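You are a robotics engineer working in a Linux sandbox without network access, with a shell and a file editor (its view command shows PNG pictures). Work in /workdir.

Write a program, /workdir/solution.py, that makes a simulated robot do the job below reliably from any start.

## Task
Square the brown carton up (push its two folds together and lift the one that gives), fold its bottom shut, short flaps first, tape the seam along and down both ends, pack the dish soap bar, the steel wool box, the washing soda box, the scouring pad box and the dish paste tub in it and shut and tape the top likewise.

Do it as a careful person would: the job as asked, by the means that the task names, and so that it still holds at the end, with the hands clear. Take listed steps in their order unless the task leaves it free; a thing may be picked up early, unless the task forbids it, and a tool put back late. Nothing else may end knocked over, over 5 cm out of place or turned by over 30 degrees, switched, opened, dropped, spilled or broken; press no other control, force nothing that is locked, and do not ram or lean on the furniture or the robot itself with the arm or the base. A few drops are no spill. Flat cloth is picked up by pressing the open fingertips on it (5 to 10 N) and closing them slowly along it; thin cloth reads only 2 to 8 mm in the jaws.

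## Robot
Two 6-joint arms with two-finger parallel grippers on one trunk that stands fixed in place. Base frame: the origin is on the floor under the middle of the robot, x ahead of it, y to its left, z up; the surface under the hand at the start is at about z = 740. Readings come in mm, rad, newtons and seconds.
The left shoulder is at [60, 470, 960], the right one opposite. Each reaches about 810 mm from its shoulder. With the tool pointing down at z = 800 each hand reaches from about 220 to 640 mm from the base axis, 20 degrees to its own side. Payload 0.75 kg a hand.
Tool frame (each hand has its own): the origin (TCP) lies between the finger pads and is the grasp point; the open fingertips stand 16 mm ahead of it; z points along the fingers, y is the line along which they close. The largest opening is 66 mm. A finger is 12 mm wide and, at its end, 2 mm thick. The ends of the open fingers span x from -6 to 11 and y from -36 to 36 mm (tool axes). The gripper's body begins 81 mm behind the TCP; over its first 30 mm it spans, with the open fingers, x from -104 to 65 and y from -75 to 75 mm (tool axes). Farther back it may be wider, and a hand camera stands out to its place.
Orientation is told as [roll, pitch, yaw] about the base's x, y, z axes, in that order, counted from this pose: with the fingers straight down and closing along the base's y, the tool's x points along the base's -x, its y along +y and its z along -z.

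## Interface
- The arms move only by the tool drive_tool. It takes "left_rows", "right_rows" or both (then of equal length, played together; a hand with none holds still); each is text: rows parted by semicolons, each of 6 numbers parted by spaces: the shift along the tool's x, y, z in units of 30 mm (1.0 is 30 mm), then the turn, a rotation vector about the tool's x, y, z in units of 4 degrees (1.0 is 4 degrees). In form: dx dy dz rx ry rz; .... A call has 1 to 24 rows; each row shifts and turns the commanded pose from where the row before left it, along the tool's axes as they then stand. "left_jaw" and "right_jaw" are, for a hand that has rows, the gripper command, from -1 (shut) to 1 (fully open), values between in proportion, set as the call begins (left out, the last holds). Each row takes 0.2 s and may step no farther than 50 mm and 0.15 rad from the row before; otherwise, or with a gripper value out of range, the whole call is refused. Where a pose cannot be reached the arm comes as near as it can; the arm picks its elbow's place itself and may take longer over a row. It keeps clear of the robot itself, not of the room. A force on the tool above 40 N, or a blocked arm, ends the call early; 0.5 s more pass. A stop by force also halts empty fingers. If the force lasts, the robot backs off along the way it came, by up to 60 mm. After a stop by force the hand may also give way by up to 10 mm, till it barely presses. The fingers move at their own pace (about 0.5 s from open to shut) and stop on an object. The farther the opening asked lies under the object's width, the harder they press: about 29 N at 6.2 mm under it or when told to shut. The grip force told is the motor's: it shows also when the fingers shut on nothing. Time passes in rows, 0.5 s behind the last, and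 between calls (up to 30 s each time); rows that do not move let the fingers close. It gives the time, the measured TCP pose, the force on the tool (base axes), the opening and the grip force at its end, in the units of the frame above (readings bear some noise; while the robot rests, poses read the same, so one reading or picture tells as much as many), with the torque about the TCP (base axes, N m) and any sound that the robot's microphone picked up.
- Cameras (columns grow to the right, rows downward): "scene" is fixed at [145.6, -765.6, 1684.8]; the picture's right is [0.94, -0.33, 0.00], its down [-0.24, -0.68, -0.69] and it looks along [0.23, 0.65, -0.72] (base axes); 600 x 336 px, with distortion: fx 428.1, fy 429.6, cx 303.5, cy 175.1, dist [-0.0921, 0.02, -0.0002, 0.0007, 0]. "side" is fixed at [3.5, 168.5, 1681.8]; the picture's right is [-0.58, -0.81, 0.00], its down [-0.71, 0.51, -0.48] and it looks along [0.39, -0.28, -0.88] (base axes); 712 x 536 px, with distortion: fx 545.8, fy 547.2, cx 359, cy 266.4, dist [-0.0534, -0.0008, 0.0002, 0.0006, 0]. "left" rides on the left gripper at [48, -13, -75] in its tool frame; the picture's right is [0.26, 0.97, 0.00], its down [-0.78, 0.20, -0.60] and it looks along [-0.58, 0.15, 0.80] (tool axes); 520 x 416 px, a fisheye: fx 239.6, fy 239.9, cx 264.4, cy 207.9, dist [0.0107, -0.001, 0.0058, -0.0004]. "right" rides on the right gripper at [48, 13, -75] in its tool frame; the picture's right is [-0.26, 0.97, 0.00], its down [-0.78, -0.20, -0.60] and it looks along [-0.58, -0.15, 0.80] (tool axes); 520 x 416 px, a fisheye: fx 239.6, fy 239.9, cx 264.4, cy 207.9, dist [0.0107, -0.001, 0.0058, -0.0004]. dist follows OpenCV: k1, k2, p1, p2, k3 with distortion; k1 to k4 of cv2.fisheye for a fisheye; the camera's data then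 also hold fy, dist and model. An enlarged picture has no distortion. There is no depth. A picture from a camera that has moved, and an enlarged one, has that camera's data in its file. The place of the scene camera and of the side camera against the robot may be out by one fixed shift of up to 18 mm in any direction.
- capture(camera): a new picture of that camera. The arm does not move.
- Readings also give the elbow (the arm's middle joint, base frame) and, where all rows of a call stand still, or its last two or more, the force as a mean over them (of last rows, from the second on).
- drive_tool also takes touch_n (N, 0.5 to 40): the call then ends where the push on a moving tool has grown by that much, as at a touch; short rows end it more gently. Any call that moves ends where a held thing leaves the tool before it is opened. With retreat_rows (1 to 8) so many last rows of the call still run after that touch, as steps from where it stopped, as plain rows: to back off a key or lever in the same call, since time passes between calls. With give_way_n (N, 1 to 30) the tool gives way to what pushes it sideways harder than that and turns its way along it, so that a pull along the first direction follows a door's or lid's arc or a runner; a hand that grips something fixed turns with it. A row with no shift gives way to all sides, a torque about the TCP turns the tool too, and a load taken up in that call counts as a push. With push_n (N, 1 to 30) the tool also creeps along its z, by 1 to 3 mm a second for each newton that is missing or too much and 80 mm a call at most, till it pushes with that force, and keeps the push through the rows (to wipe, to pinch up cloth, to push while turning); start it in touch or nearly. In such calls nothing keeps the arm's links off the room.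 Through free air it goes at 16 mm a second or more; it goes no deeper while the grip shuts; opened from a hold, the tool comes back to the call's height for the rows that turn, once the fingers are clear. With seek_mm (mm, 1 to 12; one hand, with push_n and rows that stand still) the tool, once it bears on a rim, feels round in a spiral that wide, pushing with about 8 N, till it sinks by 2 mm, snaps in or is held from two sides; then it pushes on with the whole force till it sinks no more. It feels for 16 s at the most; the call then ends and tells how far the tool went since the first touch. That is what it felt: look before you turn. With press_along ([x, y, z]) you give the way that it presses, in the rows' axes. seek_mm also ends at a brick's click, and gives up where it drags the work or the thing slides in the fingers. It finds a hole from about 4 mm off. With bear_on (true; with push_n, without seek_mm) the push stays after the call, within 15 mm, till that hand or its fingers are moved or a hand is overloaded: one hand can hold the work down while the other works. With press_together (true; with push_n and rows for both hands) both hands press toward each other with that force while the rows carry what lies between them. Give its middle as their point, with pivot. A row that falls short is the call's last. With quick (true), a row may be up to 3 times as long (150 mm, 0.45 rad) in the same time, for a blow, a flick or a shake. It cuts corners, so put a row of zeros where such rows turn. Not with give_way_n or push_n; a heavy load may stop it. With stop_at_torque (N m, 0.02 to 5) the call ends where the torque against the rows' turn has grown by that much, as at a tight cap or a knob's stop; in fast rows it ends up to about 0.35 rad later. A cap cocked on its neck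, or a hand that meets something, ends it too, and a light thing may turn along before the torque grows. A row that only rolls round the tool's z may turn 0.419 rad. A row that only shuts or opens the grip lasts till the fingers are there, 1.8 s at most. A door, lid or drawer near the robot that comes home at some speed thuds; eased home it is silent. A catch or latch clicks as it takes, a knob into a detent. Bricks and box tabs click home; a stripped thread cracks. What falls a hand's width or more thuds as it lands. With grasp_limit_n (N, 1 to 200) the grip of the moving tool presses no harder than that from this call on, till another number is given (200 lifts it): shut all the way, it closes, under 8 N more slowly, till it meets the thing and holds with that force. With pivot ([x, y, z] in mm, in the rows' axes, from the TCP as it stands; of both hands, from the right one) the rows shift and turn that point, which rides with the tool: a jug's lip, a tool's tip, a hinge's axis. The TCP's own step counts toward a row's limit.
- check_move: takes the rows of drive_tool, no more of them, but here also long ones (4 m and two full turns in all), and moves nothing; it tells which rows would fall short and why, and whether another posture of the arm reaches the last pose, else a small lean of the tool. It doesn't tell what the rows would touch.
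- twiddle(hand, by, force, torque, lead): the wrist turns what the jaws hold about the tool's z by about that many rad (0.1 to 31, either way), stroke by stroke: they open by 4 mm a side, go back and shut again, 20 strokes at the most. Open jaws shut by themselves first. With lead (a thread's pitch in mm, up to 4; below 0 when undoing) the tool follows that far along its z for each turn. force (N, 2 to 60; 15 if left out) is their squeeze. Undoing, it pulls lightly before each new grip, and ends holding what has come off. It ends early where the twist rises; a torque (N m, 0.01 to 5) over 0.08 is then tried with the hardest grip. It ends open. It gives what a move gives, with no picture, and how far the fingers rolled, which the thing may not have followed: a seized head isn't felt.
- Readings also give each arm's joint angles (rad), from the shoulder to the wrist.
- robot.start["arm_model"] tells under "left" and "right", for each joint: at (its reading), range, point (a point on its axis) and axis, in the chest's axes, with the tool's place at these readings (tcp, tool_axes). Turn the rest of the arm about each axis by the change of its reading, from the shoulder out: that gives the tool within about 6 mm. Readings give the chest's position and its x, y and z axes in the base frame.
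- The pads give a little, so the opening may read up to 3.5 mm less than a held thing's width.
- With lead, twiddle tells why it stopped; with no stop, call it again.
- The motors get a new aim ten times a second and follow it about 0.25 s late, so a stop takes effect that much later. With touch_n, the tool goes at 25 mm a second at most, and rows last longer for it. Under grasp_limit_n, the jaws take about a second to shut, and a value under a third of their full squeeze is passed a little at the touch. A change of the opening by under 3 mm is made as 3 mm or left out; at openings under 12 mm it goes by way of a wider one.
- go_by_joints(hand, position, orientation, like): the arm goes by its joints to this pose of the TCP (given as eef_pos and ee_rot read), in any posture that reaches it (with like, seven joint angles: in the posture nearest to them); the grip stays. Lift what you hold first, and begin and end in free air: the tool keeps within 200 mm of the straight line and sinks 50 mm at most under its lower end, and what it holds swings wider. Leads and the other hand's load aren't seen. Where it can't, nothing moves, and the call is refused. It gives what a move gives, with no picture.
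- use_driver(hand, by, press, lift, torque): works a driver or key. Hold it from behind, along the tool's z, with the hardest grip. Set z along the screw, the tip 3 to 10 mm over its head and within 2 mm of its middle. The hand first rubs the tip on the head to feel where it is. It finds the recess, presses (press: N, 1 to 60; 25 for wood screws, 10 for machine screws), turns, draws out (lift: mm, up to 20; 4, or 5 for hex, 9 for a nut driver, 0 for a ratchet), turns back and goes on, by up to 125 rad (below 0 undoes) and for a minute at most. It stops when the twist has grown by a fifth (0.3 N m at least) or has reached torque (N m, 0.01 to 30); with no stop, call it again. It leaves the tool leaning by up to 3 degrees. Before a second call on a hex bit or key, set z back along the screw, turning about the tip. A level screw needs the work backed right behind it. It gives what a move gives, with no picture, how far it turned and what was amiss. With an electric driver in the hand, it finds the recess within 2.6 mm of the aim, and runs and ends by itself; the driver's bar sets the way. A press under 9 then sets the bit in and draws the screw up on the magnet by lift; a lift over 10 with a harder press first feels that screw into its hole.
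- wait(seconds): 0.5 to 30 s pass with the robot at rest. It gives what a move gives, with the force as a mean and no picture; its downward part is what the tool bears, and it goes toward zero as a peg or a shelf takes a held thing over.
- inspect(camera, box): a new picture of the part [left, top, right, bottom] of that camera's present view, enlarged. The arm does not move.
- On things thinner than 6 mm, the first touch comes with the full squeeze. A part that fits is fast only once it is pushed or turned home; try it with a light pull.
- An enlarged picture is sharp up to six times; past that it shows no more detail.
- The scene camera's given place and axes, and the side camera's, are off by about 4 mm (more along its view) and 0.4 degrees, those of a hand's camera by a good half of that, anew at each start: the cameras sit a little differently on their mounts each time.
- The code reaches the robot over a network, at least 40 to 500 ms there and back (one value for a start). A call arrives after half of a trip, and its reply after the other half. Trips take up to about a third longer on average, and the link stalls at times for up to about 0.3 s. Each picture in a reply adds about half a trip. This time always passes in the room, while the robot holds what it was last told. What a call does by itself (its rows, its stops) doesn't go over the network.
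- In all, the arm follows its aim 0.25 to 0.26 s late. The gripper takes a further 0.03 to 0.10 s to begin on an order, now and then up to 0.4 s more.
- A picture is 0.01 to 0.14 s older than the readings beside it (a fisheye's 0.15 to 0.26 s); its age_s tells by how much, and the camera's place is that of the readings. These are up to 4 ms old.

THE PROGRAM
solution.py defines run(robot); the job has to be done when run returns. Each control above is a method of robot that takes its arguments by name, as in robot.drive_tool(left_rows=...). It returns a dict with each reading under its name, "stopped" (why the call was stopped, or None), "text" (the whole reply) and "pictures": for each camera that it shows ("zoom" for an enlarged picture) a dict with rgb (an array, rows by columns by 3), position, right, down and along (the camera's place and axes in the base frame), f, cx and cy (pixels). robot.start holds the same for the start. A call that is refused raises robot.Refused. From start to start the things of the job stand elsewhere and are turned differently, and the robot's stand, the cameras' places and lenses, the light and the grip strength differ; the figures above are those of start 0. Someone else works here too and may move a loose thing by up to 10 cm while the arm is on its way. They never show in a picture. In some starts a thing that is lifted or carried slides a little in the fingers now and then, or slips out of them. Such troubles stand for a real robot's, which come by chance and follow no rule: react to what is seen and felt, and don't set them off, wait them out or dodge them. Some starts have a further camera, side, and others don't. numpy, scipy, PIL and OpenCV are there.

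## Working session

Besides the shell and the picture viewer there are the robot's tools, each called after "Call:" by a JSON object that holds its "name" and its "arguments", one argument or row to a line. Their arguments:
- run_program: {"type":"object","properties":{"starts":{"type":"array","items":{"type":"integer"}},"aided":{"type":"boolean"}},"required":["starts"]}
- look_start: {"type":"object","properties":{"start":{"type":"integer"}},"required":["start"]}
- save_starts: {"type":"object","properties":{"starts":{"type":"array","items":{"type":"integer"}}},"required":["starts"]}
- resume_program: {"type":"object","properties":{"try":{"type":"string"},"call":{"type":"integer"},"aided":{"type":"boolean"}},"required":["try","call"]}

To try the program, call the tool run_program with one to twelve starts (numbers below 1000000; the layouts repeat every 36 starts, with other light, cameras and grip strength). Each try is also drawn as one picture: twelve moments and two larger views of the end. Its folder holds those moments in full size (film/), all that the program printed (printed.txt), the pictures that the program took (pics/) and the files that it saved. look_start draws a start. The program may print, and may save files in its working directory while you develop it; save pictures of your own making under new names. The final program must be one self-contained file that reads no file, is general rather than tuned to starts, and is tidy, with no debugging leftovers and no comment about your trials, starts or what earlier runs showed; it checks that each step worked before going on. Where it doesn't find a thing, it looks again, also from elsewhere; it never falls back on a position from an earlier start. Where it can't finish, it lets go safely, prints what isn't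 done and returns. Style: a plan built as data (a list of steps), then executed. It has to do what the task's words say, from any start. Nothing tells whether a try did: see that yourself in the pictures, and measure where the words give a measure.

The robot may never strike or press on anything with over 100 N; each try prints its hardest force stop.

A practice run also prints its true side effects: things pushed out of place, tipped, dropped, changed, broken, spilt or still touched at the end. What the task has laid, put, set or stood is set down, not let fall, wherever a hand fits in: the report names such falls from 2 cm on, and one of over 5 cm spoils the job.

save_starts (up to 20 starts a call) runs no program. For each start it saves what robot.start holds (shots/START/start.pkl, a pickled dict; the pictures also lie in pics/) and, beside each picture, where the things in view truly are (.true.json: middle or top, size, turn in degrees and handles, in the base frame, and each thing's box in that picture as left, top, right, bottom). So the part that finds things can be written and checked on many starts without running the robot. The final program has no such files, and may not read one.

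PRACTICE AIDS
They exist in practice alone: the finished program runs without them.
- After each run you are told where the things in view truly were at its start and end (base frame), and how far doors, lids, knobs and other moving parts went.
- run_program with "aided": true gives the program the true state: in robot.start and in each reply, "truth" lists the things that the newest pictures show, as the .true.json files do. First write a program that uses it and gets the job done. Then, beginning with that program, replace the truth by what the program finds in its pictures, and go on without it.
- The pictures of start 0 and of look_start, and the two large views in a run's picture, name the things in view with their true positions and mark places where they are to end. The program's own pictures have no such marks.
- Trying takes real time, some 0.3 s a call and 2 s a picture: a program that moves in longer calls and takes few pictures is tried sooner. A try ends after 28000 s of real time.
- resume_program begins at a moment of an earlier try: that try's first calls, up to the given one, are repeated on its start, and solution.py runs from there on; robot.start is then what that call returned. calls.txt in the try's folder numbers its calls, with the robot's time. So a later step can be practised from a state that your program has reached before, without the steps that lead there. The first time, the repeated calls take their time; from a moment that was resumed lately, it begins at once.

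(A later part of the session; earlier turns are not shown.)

```bash
cd /workdir && cat src/d_shapes.py src/e_views.py src/f_calibrate.py src/g_eyes.py
```

```text
# ---------------------------------------------------------------- shapes
# A shape is a list of convex prisms; a prism is an array of its two end rings of corners.

BOARD, FLAP = 3.5, 70
HINGE_HEIGHTS = (50.75, 47.25)                         # long and short flaps, from the carton's middle
UPRIGHT, SHUT = (0, 0, 0, 0), (90, 90, 90, 90)         # flap angles: far, left, near, right
ON_FLAPS, ON_BOTTOM = TABLE + 172, TABLE + 102.75      # height of the upper long hinges of the standing carton
HALF_LENGTH, HALF_WIDTH, HALF_HEIGHT = 103.5, 73.5, 120.5   # outside, with the flaps out


def slab(corner, a, b, c):
    ring = corner + np.array([0 * a, a, a + b, b])
    return np.array([ring, ring + c])


def block(middle, size):
    return slab(middle - size / 2, *np.diag(size))


def drum(foot, radius, height):
    ring = foot + 1.006 * radius * np.array([heading(angle) for angle in range(0, 360, 15)])
    return np.array([ring, ring + height * Z])


def carton(fold, upper, lower):
    """Walls and flaps about the carton's middle, its axis along z; fold is the angle between the walls."""
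    slant = 70 * heading(180 - fold)
    corners = [-100 * X - slant, 100 * X - slant, 100 * X + slant, -100 * X + slant]
    panels = []
    for k, (a, b) in enumerate(zip(corners, corners[1:] + corners[:1])):
        run, half = unit(b - a), HINGE_HEIGHTS[k % 2]
        out = vec(run[1], -run[0], 0)
        panels.append(slab(a - half * Z, b - a, 2 * half * Z, BOARD * out))
        for up, angle in ((Z, upper[k]), (-Z, lower[k])):
            face = out * cos(angle) + up * sin(angle)
            panels.append(slab(a + 3 * run + half * up + BOARD / 2 * (out - face), b - a - 6 * run,
                               FLAP * (up * cos(angle) - out * sin(angle)), BOARD * face))
    return panels


def lying_carton(fold):
    return [panel[..., [0, 2, 1]] + (TABLE + BOARD + 70 * sin(fold)) * Z for panel in carton(fold, UPRIGHT, UPRIGHT)]


def standing_carton(hinge, upper):
    """The carton with its upper long hinges at that height: on its open flaps, or on a closed end."""
    lower = UPRIGHT if hinge == ON_FLAPS else SHUT
    return [panel + (hinge - HINGE_HEIGHTS[0]) * Z for panel in carton(90, upper, lower)]


# The gun's own axes are those of a Spot at the middle of its roll, headed toward its roller, as it lies on its side.
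ROLLER, GUN_WEIGHT_AT = vec(107.6, -61, 769), vec(-17, -11, 769)
HANDLE_END, HANDLE_SIDE = -189, -25.5


def lying_gun():
    """The red parts of the tape gun."""
    return [drum(793.5 * Z, 37.3, 1), block(vec(-125, -26, 769), vec(127, 18.5, 35))]


def gun_bulk():
    """Roughly the room that the whole lying gun takes."""
    return [drum(TABLE * Z, 58, 58), block(vec(75, -30, 768), vec(100, 95, 56)), block(vec(-120, -26, 768), vec(146, 28, 48))]


class Good:
    """One of the things to pack: its size, and the colours of its label's ground and ink."""

    def __init__(self, name, size, ground, ink, is_round=False):
        self.name, self.size, self.is_round = name, vec(*size), is_round
        self.ground, self.ink = vec(*ground), vec(*ink)

    def shape(self, foot=TABLE):
        if self.is_round:
            return [drum(foot * Z, self.size[0] / 2, self.size[2])]
        return [block((foot + self.size[2] / 2) * Z, self.size)]

    def label(self, s, t):
        """How far these points of its top lie outside the rim, and their colour: a line of text and a band."""
        half = self.size / 2
        outside = np.hypot(s, t) - half[0] if self.is_round else np.maximum(abs(s) - half[0], abs(t) - half[1])
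        inked = np.where(t < -0.6 * half[1], 1, 0.65 * (abs(t / half[1] - 0.42) < 0.24) * (abs(s) < 0.86 * half[0]))
        return outside, self.ground + inked[..., None] * (self.ink - self.ground)


WHITE, GREEN, ORANGE = (220, 228, 226), (88, 155, 102), (228, 145, 60)
SOAP = Good("dish soap bar", (80, 50, 30), (225, 228, 105), GREEN)
WOOL = Good("steel wool box", (75, 50, 40), (90, 140, 215), WHITE)
SODA = Good("washing soda box", (70, 45, 36), (205, 85, 75), WHITE)
PADS = Good("scouring pad box", (80, 50, 38), WHITE, GREEN)
TUB = Good("dish paste tub", (57, 57, 38), ORANGE, ORANGE, is_round=True)
GOODS = (SODA, TUB, PADS, WOOL, SOAP)                  # the easiest to tell first


def solids(shape, spot):
    return [spot.place(prism) for prism in shape]


def placed(shape, pose):
    return solids(shape, Spot(pose[:2], pose[2]))


def edge_points(shape, spacing):
    """Points along all edges of a shape, as pairs of corner numbers and the share of the way between them."""
    pairs, first = [], 0
    for prism in shape:
        count = prism.shape[1]
        ring, following = first + np.arange(count), first + (np.arange(count) + 1) % count
        pairs += [np.c_[ring, following], np.c_[ring, following] + count, np.c_[ring, ring + count]]
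        first += 2 * count
    pairs, corners = np.concatenate(pairs), corners_of(shape)
    counts = np.round(np.linalg.norm(corners[pairs[:, 0]] - corners[pairs[:, 1]], axis=1) / spacing + 0.1).astype(int)
    return np.repeat(pairs, counts, axis=0), np.concatenate([(np.arange(n) + 0.5) / max(n, 1) for n in counts])[:, None]


def corners_of(shape):
    return np.concatenate([prism.reshape(-1, 3) for prism in shape])


def between(corners, pairs, shares):
    return corners[pairs[:, 0]] * (1 - shares) + corners[pairs[:, 1]] * shares


def struck(shape, eye, points, depth=np.inf):
    """Which of the rays from the eye through the points meet the shape, before that multiple of their length."""
    hit = np.zeros(len(points), bool)
    for ring, other in shape:
        cap = np.cross(ring[1] - ring[0], ring[2] - ring[1])
        normals = np.vstack([np.cross(np.roll(ring, -1, axis=0) - ring, other - ring), cap, cap])
        anchors = np.vstack([ring, ring[0], other[0]])
        normals *= np.sign(((anchors - (ring + other).mean(0) / 2) * normals).sum(1))[:, None]
        slopes = (points - eye) @ normals.T + 1e-9
        reach = ((anchors - eye) * normals).sum(1) / slopes
        enter = np.where(slopes < 0, reach, 0).max(1)
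        hit |= enter < np.minimum(np.where(slopes > 0, reach, np.inf).min(1), depth)
    return hit


def outline(shape, eye, spacing, hidden_by=()):
    """The edge points of a shape that stand against the background, and the way out from each."""
    pairs, shares = edge_points(shape, spacing)
    corners = corners_of(shape)
    out = np.cross(corners[pairs[:, 1]] - corners[pairs[:, 0]], between(corners, pairs, shares) - eye)
    out /= np.linalg.norm(out, axis=1)[:, None]
    pairs, shares, out = np.r_[pairs, pairs], np.r_[shares, shares], np.r_[out, -out]
    for margin in (0.3, 3.5):
        free = ~struck(shape, eye, between(corners, pairs, shares) + margin * out)
        pairs, shares, out = pairs[free], shares[free], out[free]
    free = ~struck(hidden_by, eye, between(corners, pairs, shares), 1)
    return pairs[free], shares[free], out[free]


# ---------------------------------------------------------------- pictures

ARM_ERRORS = np.r_[[0.04] * 6, [0.008] * 2, [3.0] * 3, [0.005] * 3, [2.5] * 3]   # their usual sizes
TABLE_TINT = vec(-0.17, -0.12)                         # log(R/G) and log(B/G) of the table top under white light
TABLE_COLOUR = vec(150, 180, 160)
COLOURS = {                                            # hue and its spread (degrees), least and most saturation
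    "table": (215, 42, 0.10, 0.42), "card": (297, 36, 0.20, 0.95), "tape": (297, 25, 0.55, 9), "red": (353, 24, 0.42, 9),
}


def shades(rgb):
    """Colours as two tints and a brightness, on a scale of logarithms."""
    logs = np.log(rgb + 8)
    return np.stack([logs[..., 0] - logs[..., 1], logs[..., 2] - logs[..., 1], 1.2 * logs[..., 1]], -1)


def ramp(value, width):
    return np.clip(0.5 + value / width, 0, 1)


class View:
    """A picture from a hand's camera, and the joint readings that it was taken at."""

    def __init__(self, arm, angles, picture):
        self.arm, self.angles, self.lens = arm, angles, picture
        p, R = arm.forward(angles)
        self.seat = R.T @ (picture["position"] - p)
        self.facing = R.T @ np.c_[picture["right"], picture["down"], picture["along"]]
        self.locate()
        self.rgb = cv2.GaussianBlur(picture["rgb"].astype(np.float32), (0, 0), 0.7)
        self.shades = shades(self.rgb)

    def locate(self):
        p, R = self.arm.true_pose(self.angles)
        self.eye, self.axes = p + R @ (self.seat + self.arm.seat_shift), R @ self.arm.seat_turn @ self.facing

    def table_colour(self):
        """Tint and brightness of the bare table in this picture, if enough of it shows."""
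        grid = np.stack(np.meshgrid(np.arange(280, 740, 8), np.arange(-400, 240, 8), TABLE), -1).reshape(-1, 3)
        pixels = self.project(grid)
        tint, rgb = self.sample(self.shades, pixels)[:, :2], self.sample(self.rgb, pixels)
        bare = (tint[:, 0] < -0.05) & (tint[:, 0] > -0.4) & (tint[:, 1] < 0) & (tint[:, 1] > -0.35) & (rgb[:, 1] > 55)
        unclipped = bare & (rgb[:, 1] < 245)
        if bare.sum() > 100:
            return np.median(tint[unclipped if unclipped.sum() > 40 else bare], axis=0), np.median(rgb[bare, 1])

    def balance(self, table_tint, brightness):
        self.table = vec(*table_tint, 1.2 * np.log(brightness + 8))
        tint = self.shades[..., :2] - table_tint + TABLE_TINT
        self.hue = np.degrees(np.arctan2(tint[..., 1], tint[..., 0])).astype(np.float32)
        self.saturation = np.linalg.norm(tint, axis=2).astype(np.float32)
        dark = ((self.rgb.max(2) < 0.45 * brightness) & (self.saturation < 0.25)).astype(np.uint8)
        robot = cv2.morphologyEx(cv2.morphologyEx(dark, cv2.MORPH_OPEN, np.ones((5, 5))), cv2.MORPH_CLOSE, np.ones((9, 9)))
        self.blocked = cv2.dilate(robot, np.ones((5, 5))) > 0
        self.maps = {}

    def coloured(self, colours):
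        """How surely each pixel has one of the colours; not a number where the robot is in the way."""
        if colours == "not table":
            return 1 - self.coloured("table")
        if colours not in self.maps:
            names = colours.split()
            shares = [ramp(spread - abs(wrap(self.hue - hue)), 14) * ramp(self.saturation - least, 0.1)
                      * ramp(most - self.saturation, 0.1) for hue, spread, least, most in map(COLOURS.get, names)]
            self.maps[colours] = np.where(self.blocked, np.nan, np.max(shares, axis=0)).astype(np.float32)
        return self.maps[colours]

    def project(self, points):
        ray, lens = (points - self.eye) @ self.axes, self.lens
        radius = np.hypot(ray[..., 0], ray[..., 1]) + 1e-9
        angle = np.minimum(np.arctan2(radius, ray[..., 2]), 1.6)
        scale = angle * np.polyval([*lens["dist"][::-1], 1], angle ** 2) / radius
        return ray[..., :2] * scale[..., None] * [lens["f"], lens["fy"]] + [lens["cx"], lens["cy"]]

    @staticmethod
    def sample(image, pixels):
        grid = pixels.reshape(len(pixels), -1, 2).astype(np.float32)
        values = cv2.remap(image, grid, None, cv2.INTER_LINEAR, borderValue=(np.nan,) * 3)
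        return values.reshape(pixels.shape[:-1] + image.shape[2:])

    def share(self, colours, points):
        return self.sample(self.coloured(colours), self.project(points))

    def shades_at(self, points):
        """How the colours at the points differ from the table's."""
        return self.sample(self.shades, self.project(points)) - self.table + 0 * self.share("table", points)[..., None]

    def edges(self, colours, points, out, reach):
        """Look along the way out from each point for the place where the colour ends."""
        pixels = self.project(points)
        tangent = self.project(points + np.cross(out, points - self.eye) / 300) - pixels
        normals = tangent[:, ::-1] * [1, -1] / np.linalg.norm(tangent, axis=1)[:, None]
        normals *= np.sign(((self.project(points + out) - pixels) * normals).sum(1))[:, None]
        steps = np.arange(-reach - 4, reach + 5)
        profile = self.sample(self.coloured(colours), pixels[:, None] + steps[:, None] * normals[:, None])
        means = (profile[:, :-2] + profile[:, 1:-1] + profile[:, 2:]) / 3
        drop = means[:, :-4] - means[:, 4:]
        best = np.nan_to_num(drop * (1 - 0.3 * (steps[3:-3] / (reach + 1)) ** 2)).argmax(1)
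        pixels = pixels + steps[3:-3][best, None] * normals
        fine = np.arange(-3, 3.1, 0.5)
        change = np.linalg.norm(np.diff(self.sample(self.rgb, pixels[:, None] + fine[:, None] * normals[:, None]), axis=1), axis=2)
        weights = np.nan_to_num(change) ** 3 + 1e-6
        pixels += (weights @ (fine[1:] - 0.25) / weights.sum(1))[:, None] * normals
        return pixels, normals, drop[np.arange(len(best)), best] > 0.45, np.isfinite(drop[:, reach + 1])


def search(views, shape, colours, guess, span, turns, step):
    """The pose near the guess at which the shape's outline best parts the colour from the rest."""
    ticks = np.arange(-span, span + 1, step)
    shifts = np.stack(np.meshgrid(ticks, ticks, 0), -1).reshape(-1, 1, 3)
    found = []
    for yaw in guess[2] + np.array(turns):
        bodies, score, total = placed(shape, [*guess[:2], yaw]), 0, 1
        for view in views:
            pairs, shares, out = outline(bodies, view.eye, min(2.5 * step, 25))
            points = between(corners_of(bodies), pairs, shares) + shifts
            contrast = view.share(colours, points - step * out) - view.share(colours, points + step * out)
            score, total = score + np.nansum(contrast, axis=1), total + len(out)
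        found.append((score.max() / total, *(guess[:2] + shifts[score.argmax(), 0, :2]), yaw))
    return vec(*max(found)[1:]), max(found)[0]


def match(view, bodies, colours, reach, hidden_by=()):
    """Edge points of the bodies, where the picture shows them, and how many of them were in plain view."""
    pairs, shares, out = outline(bodies, view.eye, 6, hidden_by)
    if not len(out):
        return (pairs, shares, np.zeros((0, 2)), np.zeros((0, 2))), 0
    pixels, normals, found, in_view = view.edges(colours, between(corners_of(bodies), pairs, shares), out, reach)
    return (pairs[found], shares[found], pixels[found], normals[found]), in_view.sum()


def misses(view, corners, matches):
    pairs, shares, pixels, normals = matches
    return ((view.project(between(corners, pairs, shares)) - pixels) * normals).sum(1)


def adjust(errors, values, scales, tolerance, prior):
    """Least squares that shrugs off outliers and stays within about the scales of the prior."""
    for _ in range(2):
        error = errors(values)
        slopes = np.array([errors(values + nudge) - error for nudge in np.diag(scales / 1000)]).T * 1000
        change = np.zeros(len(values))
        for _ in range(8):
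            weighted = slopes.T / (tolerance ** 2 + (error + slopes @ change) ** 2) / 8
            change = -np.linalg.solve(weighted @ slopes + np.eye(len(values)), weighted @ error + (values - prior) / scales)
        values = values + change * scales
    return values


def refine(views, model, colours, values, scales, hidden_by=()):
    """Fit the model's values to the edges in the views. Gives them, and the share and count of edge points that agree."""
    prior = values
    for reach in (9, 5, 3):
        matched = [match(view, model(values), colours, reach, hidden_by) for view in views]

        def errors(trial):
            corners = corners_of(model(trial))
            return np.concatenate([misses(view, corners, matches) for view, (matches, _) in zip(views, matched)])

        values = adjust(errors, values, scales, reach / 3, prior)
    agreeing = (abs(errors(values)) < 2.5).sum()
    return values, agreeing / (1 + sum(count for _, count in matched)), agreeing


def calibrate(views, arms, things, rough):
    """Find the errors of the arms that make all views agree on the things, each (shape, colours, pose).

    Gives their poses, and the least share of a thing's edge points that agree.
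    """
    def unpack(values):
        for hand, errors in zip(HANDS, values[:34].reshape(2, 17)):
            arms[hand].set_errors(errors)
        for view in views:
            view.locate()
        return [placed(shape, pose) for (shape, _, _), pose in zip(things, values[34:].reshape(-1, 3))]

    def errors(values):
        corners = [corners_of(bodies) for bodies in unpack(values)]
        return np.concatenate([misses(view, corners[k], matches) for view, k, matches, _ in matched])

    def roughly(view, shape, colours, pose):
        pose, score = search([view], shape, colours, pose, 63, (-8, -4, 0, 4, 8), 7)
        return [part[:999 * (score > 0.2)] for part in match(view, placed(shape, pose), colours, 10)[0]]

    poses = np.concatenate([pose for _, _, pose in things])
    values, prior = np.r_[arms["left"].errors, arms["right"].errors, poses], np.r_[np.zeros(34), poses]
    scales = np.r_[np.tile(ARM_ERRORS, 2), np.tile([50, 50, 10], len(things))]
    if rough:
        matched = [(view, k, roughly(view, *thing), 0) for view in views for k, thing in enumerate(things)]
        values = adjust(errors, values, scales, 5, prior)
    for reach in (10, 5) if rough else (10, 5, 3):
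        matched = [(view, k, *match(view, bodies, things[k][1], reach)) for k, bodies in enumerate(unpack(values)) for view in views]
        values = adjust(errors, values, scales, reach / 3, prior)
    tally = np.zeros((len(things), 2))
    corners = [corners_of(bodies) for bodies in unpack(values)]
    for view, k, matches, count in matched:
        tally[k] += (abs(misses(view, corners[k], matches)) < 2.5).sum(), count + 1
    return values[34:].reshape(-1, 3), (tally[:, 0] / tally[:, 1]).min()


def table_edge(views, out, distances, along):
    """How far in the direction out the table reaches, looked for at these distances and over that stretch."""
    grid = distances[:, None, None] * out + along[:, None] * np.cross(out, Z) + TABLE * Z
    drop = sum(np.nansum(view.share("table", grid - 5 * out) - view.share("table", grid + 5 * out), axis=1)
               - np.nansum(view.share("card", grid + 5 * out), axis=1) for view in views)
    return distances[drop.argmax()]


def label_match(image, good, yaw):
    """How well the good's label, turned so, matches at each place of a top view with pixels of 3 mm."""
    x, y = np.meshgrid(np.arange(-51, 52, 3.0), np.arange(-51, 52, 3.0))
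    outside, colour = good.label(x * cos(yaw) + y * sin(yaw), y * cos(yaw) - x * sin(yaw))
    window = (outside < 4 * good.is_round).astype(np.float32)
    pattern = (shades(colour) - shades(TABLE_COLOUR)) * (outside < 0)[..., None]
    pattern = ((pattern - pattern[window > 0].mean(0) / 2) * window[..., None]).astype(np.float32)
    sums = cv2.filter2D(image, -1, window)[17:-17, 17:-17]
    level = sums / window.sum() / 2
    power = cv2.matchTemplate((image ** 2).sum(2), window, cv2.TM_CCORR) - 1.5 * (level * sums).sum(2)
    product = cv2.matchTemplate(image, pattern, cv2.TM_CCORR) - level @ pattern.sum((0, 1))
    return product / np.sqrt((abs(power) + 0.5) * (pattern ** 2).sum())


def spot_good(views, good, middle, span, others, foot=TABLE):
    """The pose within the span of the middle at which the good's label and outline fit best, and how well (0 to 1)."""
    xs, ys = (np.arange(m - span - 51, m + span + 52, 3.0) for m in middle[:2])
    grid = np.stack(np.meshgrid(xs, ys, foot + good.size[2]), -1)[:, :, 0]
    layers = np.array([view.shades_at(grid) for view in views])
    for view, layer in zip(views, layers):
        layer[struck(others, view.eye, grid.reshape(-1, 3), 1).reshape(grid.shape[:2])] = np.nan
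    image = np.ma.median(np.ma.masked_invalid(layers), axis=0).filled(0).astype(np.float32)
    scores = np.array([label_match(image, good, yaw) for yaw in range(0, 10 if good.is_round else 360, 10)])
    fits, grid = [], grid[17:-17, 17:-17]
    scores[:, struck(others, at_height(middle, 9999), grid.reshape(-1, 3)).reshape(grid.shape[:2])] = -1
    for _ in range(2 + span // 35):
        turned, row, column = np.unravel_index(scores.argmax(), scores.shape)
        place = grid[row, column]
        nearest = sorted(views, key=lambda view: np.linalg.norm(view.eye - place))[:4]
        pose, share, count = refine(nearest, lambda values: placed(good.shape(foot), values), "not table",
                                    vec(*place[:2], 10 * turned), vec(4, 4, 6), others)
        fits.append((0.6 * scores.max() + 0.4 * share * min(1, count / 40), *pose))
        scores[:, np.linalg.norm(grid - place, axis=2) < 35] = -1
    return vec(*max(fits)[1:]), max(fits)[0]


# ---------------------------------------------------------------- eyes
# A stance is where a camera looks from: azimuth off the arm's own line, dip, distance and roll.

ALL_ROUND = ((-38, 58, 360), (-10, 62, 340, 75), (0, 68, 380), (38, 58, 360), (0, 62, 340, -75), (0, 55, 240))
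WORK_AREA, GUN_AREA, GOODS_AREA = vec(420, 40, 745), vec(660, 40, 770), vec(500, -200, 760)


class Eyes:
    """Finds things with the cameras on the hands."""

    def __init__(self, rig):
        self.rig = rig
        self.tints = {hand: [] for hand in HANDS}
        self.table_near = self.table_left = None

    def picture(self, hand):
        view = View(self.rig.arms[hand], self.rig.angles(hand), self.rig.call("capture", camera=hand)["pictures"][hand])
        tint, brightness = view.table_colour() or (None, 180)
        if tint is not None:
            self.tints[hand].append(tint)
        view.balance(np.median(self.tints[hand] or [TABLE_TINT], axis=0), brightness)
        return view

    def look(self, hand, target, stances, above=860):
        """Pictures of the target from as near the stances as the arm allows, the fingers above that height."""
        arm, views = self.rig.arms[hand], []
        for azimuth, dip, distance, *roll in stances:
            for dipped in sorted(range(30, 80, 3), key=lambda other: abs(other - dip)):
                waypoint = looking(hand, target, bearing(target - arm.shoulder) + SIDES[hand] * azimuth, dipped,
                                   max(distance, (above + 100 - target[2]) / sin(dipped)), *roll)
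                if arm.reaches(waypoint, 560):
                    self.rig.go(hand, waypoint, jaw=66, step=40, spin=8, hold=2)
                    views.append(self.picture(hand))
                    break
        return views

    def from_aside(self, hands):
        self.rig.park(*hands)
        return [self.picture(hand) for hand in hands]

    def survey(self):
        """Look at the flat carton and the gun from many sides, to learn how the arms truly stand. Gives both."""
        arms = self.rig.arms
        for target in (WORK_AREA, WORK_AREA + 40 * X, WORK_AREA + 50 * Y):
            views = self.from_aside(HANDS)
            for hand in HANDS:
                views += self.look(hand, target, ALL_ROUND) + self.look(hand, GUN_AREA, ((25, 45, 250), (0, 50, 330)))
                self.rig.park(hand)
            flat = search(views[2:6:2], lying_carton(2), "card", vec(*target[:2], 90), 180, range(-45, 46, 9), 20)[0]
            (flat,), _ = calibrate(views, arms, [(lying_carton(2), "card", flat)], rough=True)
            gun = search(views, lying_gun(), "red", vec(*GUN_AREA[:2], 90), 220, (-20, -10, 0, 10, 20), 10)[0]
            poses, agreeing = calibrate(views, arms, [(lying_carton(2), "card", flat), (lying_gun(), "red", gun)], rough=False)
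            self.table_left = table_edge(views, Y, np.arange(100, 480, 2.0), np.arange(290, 620, 10))
            self.table_near = -table_edge(views, -X, np.arange(-340, -180, 2.0), np.arange(-450, 150, 10))
            self.note("survey", views, flat, gun, poses, agreeing, self.table_near, self.table_left)
            if agreeing > 0.65:
                return [Spot(pose[:2], pose[2]) for pose in poses]
        raise Trouble("the flat carton and the tape gun were not found")

    def fit(self, name, views, model, colours, guess, spreads, span, turns):
        """Fit a model to the views; its first three values are its pose. Gives nothing if it does not fit."""
        pose, step = guess[:3], max(7, span / 7)
        for reach, angles in ((span, turns), (1.5 * step, turns / 3)):
            pose = search(views, model(*guess[3:]), colours, pose, reach, np.linspace(-angles, angles, 7), step)[0]
            step = 5
        values, share, count = refine(views, lambda values: placed(model(*values[3:]), values[:3]), colours,
                                      np.r_[pose, guess[3:]], np.r_[20, 20, 10, spreads])
        self.note(name, views, values, share, count)
        return (Spot(values[:2], values[2]), values[3:]) if share > 0.65 and count > 40 else None

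    def find(self, name, views, hands, above, model, colours, guess, extras=(), spreads=()):
        """Find a thing near the guess in the views; failing that farther off, and then from elsewhere."""
        start = vec(*guess.centre[:2], guess.yaw, *extras)
        for stances in ((), ((20, 55, 330), (-25, 62, 340))):
            for hand in hands if stances else ():
                views = views[:len(views) * (hand != hands[0])] + self.look(hand, guess.at(0, 0, 790), stances, above)
                self.rig.park(hand)
            for span, turns in ((35, 9), (130, 30)):
                found = self.fit(name, views, model, colours, start, spreads, span, turns)
                if found:
                    return found
        raise Trouble(f"the {name} was not found")

    def flat_carton(self, guess):
        return self.find("flat carton", self.from_aside(HANDS), HANDS, 860, lambda: lying_carton(2), "card", guess)[0]

    def tube(self, guess):
        """The lying carton, and the angle between its walls."""
        spot, (fold,) = self.find("squared carton", self.from_aside(HANDS), HANDS, 950, lying_carton, "card", guess, [90], [15])
        return spot, fold

    def standing(self, guess, hinge, flaps, hands=HANDS):
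        """The standing carton, and the angles of its upper flaps."""
        return self.find("standing carton", self.from_aside(hands), hands, hinge + 115,
                         lambda *angles: standing_carton(hinge, angles), "card", guess, flaps, [10] * 4)

    def gun(self, guess, hand, above):
        views = self.look(hand, guess.at(-50, 0, 775), ((-10, 55, 300),), above)
        return self.find("tape gun", views, [hand], above, lying_gun, "red", guess)[0]

    def held_gun(self, origin, axes):
        """How the gun sits in the right hand, from a guess: a point of the gun is at origin + axes @ point."""
        views = [self.picture(hand) for hand in HANDS]
        p, R = self.rig.pose("right")

        def seated(values):
            spin = rot_exp(values[:3])
            return TIP + spin @ (origin - TIP) + values[3:], spin @ axes

        def model(values):
            at, turned = seated(values)
            return [p + (at + prism @ turned.T) @ R.T for prism in lying_gun()]

        fits = [refine(views, model, "red", vec(0, swing, 0, 0, 0, 0), vec(0.03, 0.15, 0.03, 8, 2, 8))
                for swing in (0, -0.08, 0.08, -0.2, 0.2)]
        values, share, count = max(fits, key=lambda fit: fit[2])
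        self.note("held gun", views, values, share, count, p + R @ (seated(values)[0] + seated(values)[1] @ ROLLER))
        return seated(values)

    def goods(self, wanted, others, above=860):
        """Where the wanted goods lie, among the other solids."""
        found = {}
        for stances in (((0, 70, 300), (-40, 55, 280)), ((30, 60, 280), (-15, 50, 250))):
            views = sum((self.look("right", GOODS_AREA + x * X, stances, above) for x in (-130, 120)), [])
            for good in wanted:
                if good not in found:
                    known = [solid for other, pose in found.items() for solid in placed(other.shape(), pose)]
                    pose, score = spot_good(views, good, GOODS_AREA, 280, others + known)
                    self.note(good.name, views, pose, score)
                    if score > 0.58:
                        found[good] = pose
            if len(found) == len(wanted):
                break
        return {good: Spot(pose[:2], pose[2]) for good, pose in found.items()}

    def good(self, good, guess, others):
        """Look closely at one of the goods; gives nothing if it is not near the guess."""
        views = []
        for stance in ((-25, 58, 220), (-50, 50, 260), (10, 60, 260)):
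            views += self.look("right", guess.at(0, 0, 770), [stance], 880)
            for span in (30, 120) if views else ():
                pose, score = spot_good(views, good, guess.centre, span, others)
                self.note(good.name, views, pose, score)
                if score > 0.58:
                    return Spot(pose[:2], pose[2])

    def note(self, tag, views, *facts):
        pass
```

```bash
cd /workdir && cat dry.py
```

```text
"""offline dry run: python3 dry.py [layouts...]  (-v: all warnings; -s a:b step range to report)"""
import sys
exec(open('/workdir/off.py').read())
from collections import defaultdict
L=pickle.load(open('/workdir/layouts.pkl','rb')); ST=pickle.load(open('/workdir/shots/20/start.pkl','rb'))
def box_pts(x0,x1,y0,y1,d0,d1,sp=12):
    ax=[np.linspace(a,b,max(2,int(abs(b-a)/sp)+1)) for a,b in ((x0,x1),(y0,y1),(16-d0,16-d1))]; P=np.stack(np.meshgrid(*ax),-1).reshape(-1,3)
    on=sum((P[:,i]==ax[i][0])|(P[:,i]==ax[i][-1]) for i in range(3)); return P[on>=2] if sp<20 else P[on>=1]
PARTS={'rail':box_pts(-30,30,-75,75,92,120),'bigcam':box_pts(-104,-60,-22,22,108,155),'cam':box_pts(45,65,-24,24,88,108),'body':box_pts(-30,30,-30,30,120,230,20)}
def depth(P,prism):
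    ring,other=prism; cap=np.cross(ring[1]-ring[0],ring[2]-ring[1]); n=np.vstack([np.cross(np.roll(ring,-1,axis=0)-ring,other-ring),cap,cap]); a=np.vstack([ring,ring[0],other[0]])
    n*=np.sign(((a-(ring+other).mean(0)/2)*n).sum(1))[:,None]; n/=np.linalg.norm(n,axis=1)[:,None]; d=P@n.T-(a*n).sum(1); return np.where(d.max(1)>0,np.linalg.norm(np.maximum(d,0),axis=1) if len(n)==6 else d.max(1),d.max(1)).min()
class World: pass
class DryRig(Rig):
    def __init__(s):
        s.arms={h:Arm(h,ST) for h in HANDS}; s.now=dict(ST); s.t=0; s.jaw={h:66 for h in HANDS}; s.sounds=''; s.width=None
        for h in HANDS: Rig.take_over(s,h)
    def angles(s,h): return s.arms[h].aim_q if s.arms[h].aim_q is not None else Rig.angles(s,h)
    def opening(s,h): return max(s.jaw[h],s.width or 2)
    def wait(s,t): s.t+=t
    def settle(s,*h,**k): s.t+=1.2
    def play(s,rows,jaws,options):
        n=len(next(iter(rows.values()))); s.t+=n*.2+.8*-(-n//24); s.jaw.update(jaws); import inspect as I; line=next(f'{f.filename.split("/")[-1][0]}{f.lineno}' for f in I.stack(0) if f.filename.split('/')[-1][0] in 'mnog')
        for i in range(n):
            for h in rows:
                a=s.arms[h]; w,q,a.way=rows[h][i]; dq=abs(q-a.aim_q).max(); a.aim_q=q; a.push=w[2]; p,R=w[:2]; wr=p-a.hand*R[:,2]-a.shoulder
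                for k,v in (('far',580-np.linalg.norm(wr)),('near',np.hypot(*wr[:2])-190),('room',(a.room(q)-.02)*100),('q4',(abs(q[4])-.12)*100),('dq',(.5-dq)*100)): warn(h[0],k+(str(np.argmin(np.minimum(q-a.limits[:,0],a.limits[:,1]-q))) if k=='room' else ''),v,line)
            if CLEAR and (i%2==0 or i==n-1): s.clear(rows,line)
        return True
    def clear(s,hands,line):
        j=W.job; obs={'beam':[block(vec(60,0,796),vec(200,1200,76))],'table':[block(vec(W.near+400,W.left-600,720),vec(800,1200,40))]}
        if j.gun and not j.held: obs['gun']=solids(gun_bulk()[:2],j.gun); obs['leaf']=[block(vec(W.hub[0]+135,W.hub[1]-30,900),vec(60,420,320))]
        if j.hinge and W.label not in ('turn the carton over',): obs['box']=solids(standing_carton(j.hinge,W.flaps(j)),j.box)
        obs['goods']=[b for g,sp in j.goods.items() for b in solids(g.shape(),sp)]
        cl={}
        for h in HANDS: p,R=s.aim(h)[:2]; cl[h]={k:p+P@R.T for k,P in PARTS.items()}
        if j.held:
            p,R=s.aim('right')[:2]; 
            if 'lay' not in W.label: cl['right']['roll']=p+(j.held[0]+corners_of(gun_bulk()[:1])@j.held[1].T)@R.T
        for h in hands:
            for k,P in cl[h].items():
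                c=P.mean(0)
                for name,S in obs.items():
                    for b in S:
                        if (np.maximum(b.min((0,1))-P.max(0),P.min(0)-b.max((0,1)))).max()<8: warn(h[0],k+'-'+name,depth(P,b)-4,line)
        A,B=(np.concatenate(list(cl[h].values())+[s.tip(h)[None]]) for h in HANDS)
        if np.linalg.norm(A.mean(0)-B.mean(0))<400:
            from scipy.spatial import cKDTree; warn('b','hands',cKDTree(A).query(B)[0].min()-30,line)
def warn(h,k,v,line):
    if v<0:
        key=(W.step,h,k,line); W.warn[key]=min(W.warn.get(key,0),v)
class DryEyes(Eyes):
    def picture(s,h): s.rig.t+=.2; return None
    def survey(s):
        s.from_aside(HANDS)
        for h in HANDS: s.look(h,WORK_AREA,ALL_ROUND); s.look(h,GUN_AREA,((25,45,250),(0,50,330))); s.rig.park(h)
        s.table_near,s.table_left=W.near,W.left; s.rig.t+=13; f=W.lay['flat']; return Spot(f[:2],f[2]),Spot(W.hub,W.lay['gunyaw'])
    def fit(s,name,views,model,colours,guess,*a): s.rig.t+=1.5; return Spot(guess[:2],guess[2]),guess[3:]
    def held_gun(s,o,a): return o,a
    def goods(s,wanted,others,above=860):
        for x in (-130,120): s.look('right',GOODS_AREA+x*X,((0,70,300),(-40,55,280)),above)
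        s.rig.t+=10; return {g:Spot(W.lay['goods'][g.name][:2],W.lay['goods'][g.name][2]) for g in wanted}
    def good(s,good,guess,others): s.look('right',guess.at(0,0,770),[(-25,58,220)],880); s.rig.width=good.size[1]-1; return guess
W=World(); CLEAR='-q' not in sys.argv
def flaps(j):
    if 'long' in W.label: return (90,90,90,90) if W.ops.get('folds') else (0,90,j.flaps[2],90)
    return (0,90,j.flaps[2] if 'top' not in W.label else 50,90) if 'short' in W.label else j.flaps
W.flaps=flaps
def traced(name):
    f=globals()[name]
    def g(*a,**k): W.ops[name]=W.ops.get(name,0)+1; W.log.append(name); return f(*a,**k)
    globals()[name]=g
for n in ('drag_gun','swing_handle','slide_gun','take_far_flap','drag'): traced(n)
Job.note=lambda j,tag,**k: W.ops.__setitem__('folds',1) if tag=='right folded' else None
def dry(lay,lo=0,hi=99,times=False):
    W.lay=L[lay]; W.hub=np.array(L[lay]['hub'])+[16,0]*0 if False else np.array(L[lay]['hub'],float); W.near,W.left=EDGES[lay]; W.warn={}; W.log=[]
    j=W.job=Job.__new__(Job); j.rig=DryRig(); j.eyes=DryEyes(j.rig); j.box=j.hinge=j.gun=j.gun_home=j.held=None; j.flaps=UPRIGHT; j.goods={}; info=[]
    global CLEAR; want='-q' not in sys.argv
    for W.step,(W.label,f,*a) in enumerate(PLAN):
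        if W.step>hi: break
        W.ops={}; t=j.rig.t; CLEAR=want and W.step>=lo
        try: f(j,*a)
        except Trouble as e: info.append(f'TROUBLE{W.step} {e}')
        if times: print(W.step,W.label,round(j.rig.t-t))
        if W.step in (7,12): info.append(f'box{W.step}={np.int32(j.box.centre[:2])},{j.box.yaw:.0f}')
        if W.step==6: info.append(f'ready={np.int32(j.gun.centre[:2]-W.hub)},{j.gun.yaw:.0f}')
        info+=[f'{W.step}:{k[:7]}'+(f'x{v}' if v>1 else '') for k,v in W.ops.items() if k!='folds' and (W.step,k) not in ((6,'swing_handle'),(7,'take_far_flap'),(20,'take_far_flap'),(24,'swing_handle'))or v>1]
    return j,info,{k:v for k,v in W.warn.items() if k[0]>=lo}
EDGES=pickle.load(open('/workdir/edges.pkl','rb'))
if __name__=='__main__':
    a=[x for x in sys.argv[1:] if not x.startswith('-') and ':' not in x]; lo,hi=next((map(int,x.split(':')) for x in sys.argv[1:] if ':' in x),(0,99)); lays=list(map(int,a)) or range(36)
    def one(l):
        j,info,w=dry(l,lo,hi,'-t' in sys.argv); return l,j.rig.t,info,w
    import multiprocessing as mp; ALL=defaultdict(dict)
    for l,t,info,w in mp.Pool(2).imap(one,lays) if len(lays)>1 else map(one,lays):
        if '-i' in sys.argv or any('TROUBLE' in x for x in info): print(l,f't={t:.0f}',*info)
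        for k,v in w.items(): ALL[k[:3]].setdefault(l,[0,set()]); ALL[k[:3]][l][0]=min(ALL[k[:3]][l][0],v); ALL[k[:3]][l][1].add(k[3])
    for k,d in sorted(ALL.items()):
        o=sorted(d,key=lambda l:d[l][0]); print(*k,f'n={len(d)}',' '.join(f'{l}:{d[l][0]:.0f}' for l in o[:4]),','.join(sorted(set().union(*[v[1] for v in d.values()]))))
```

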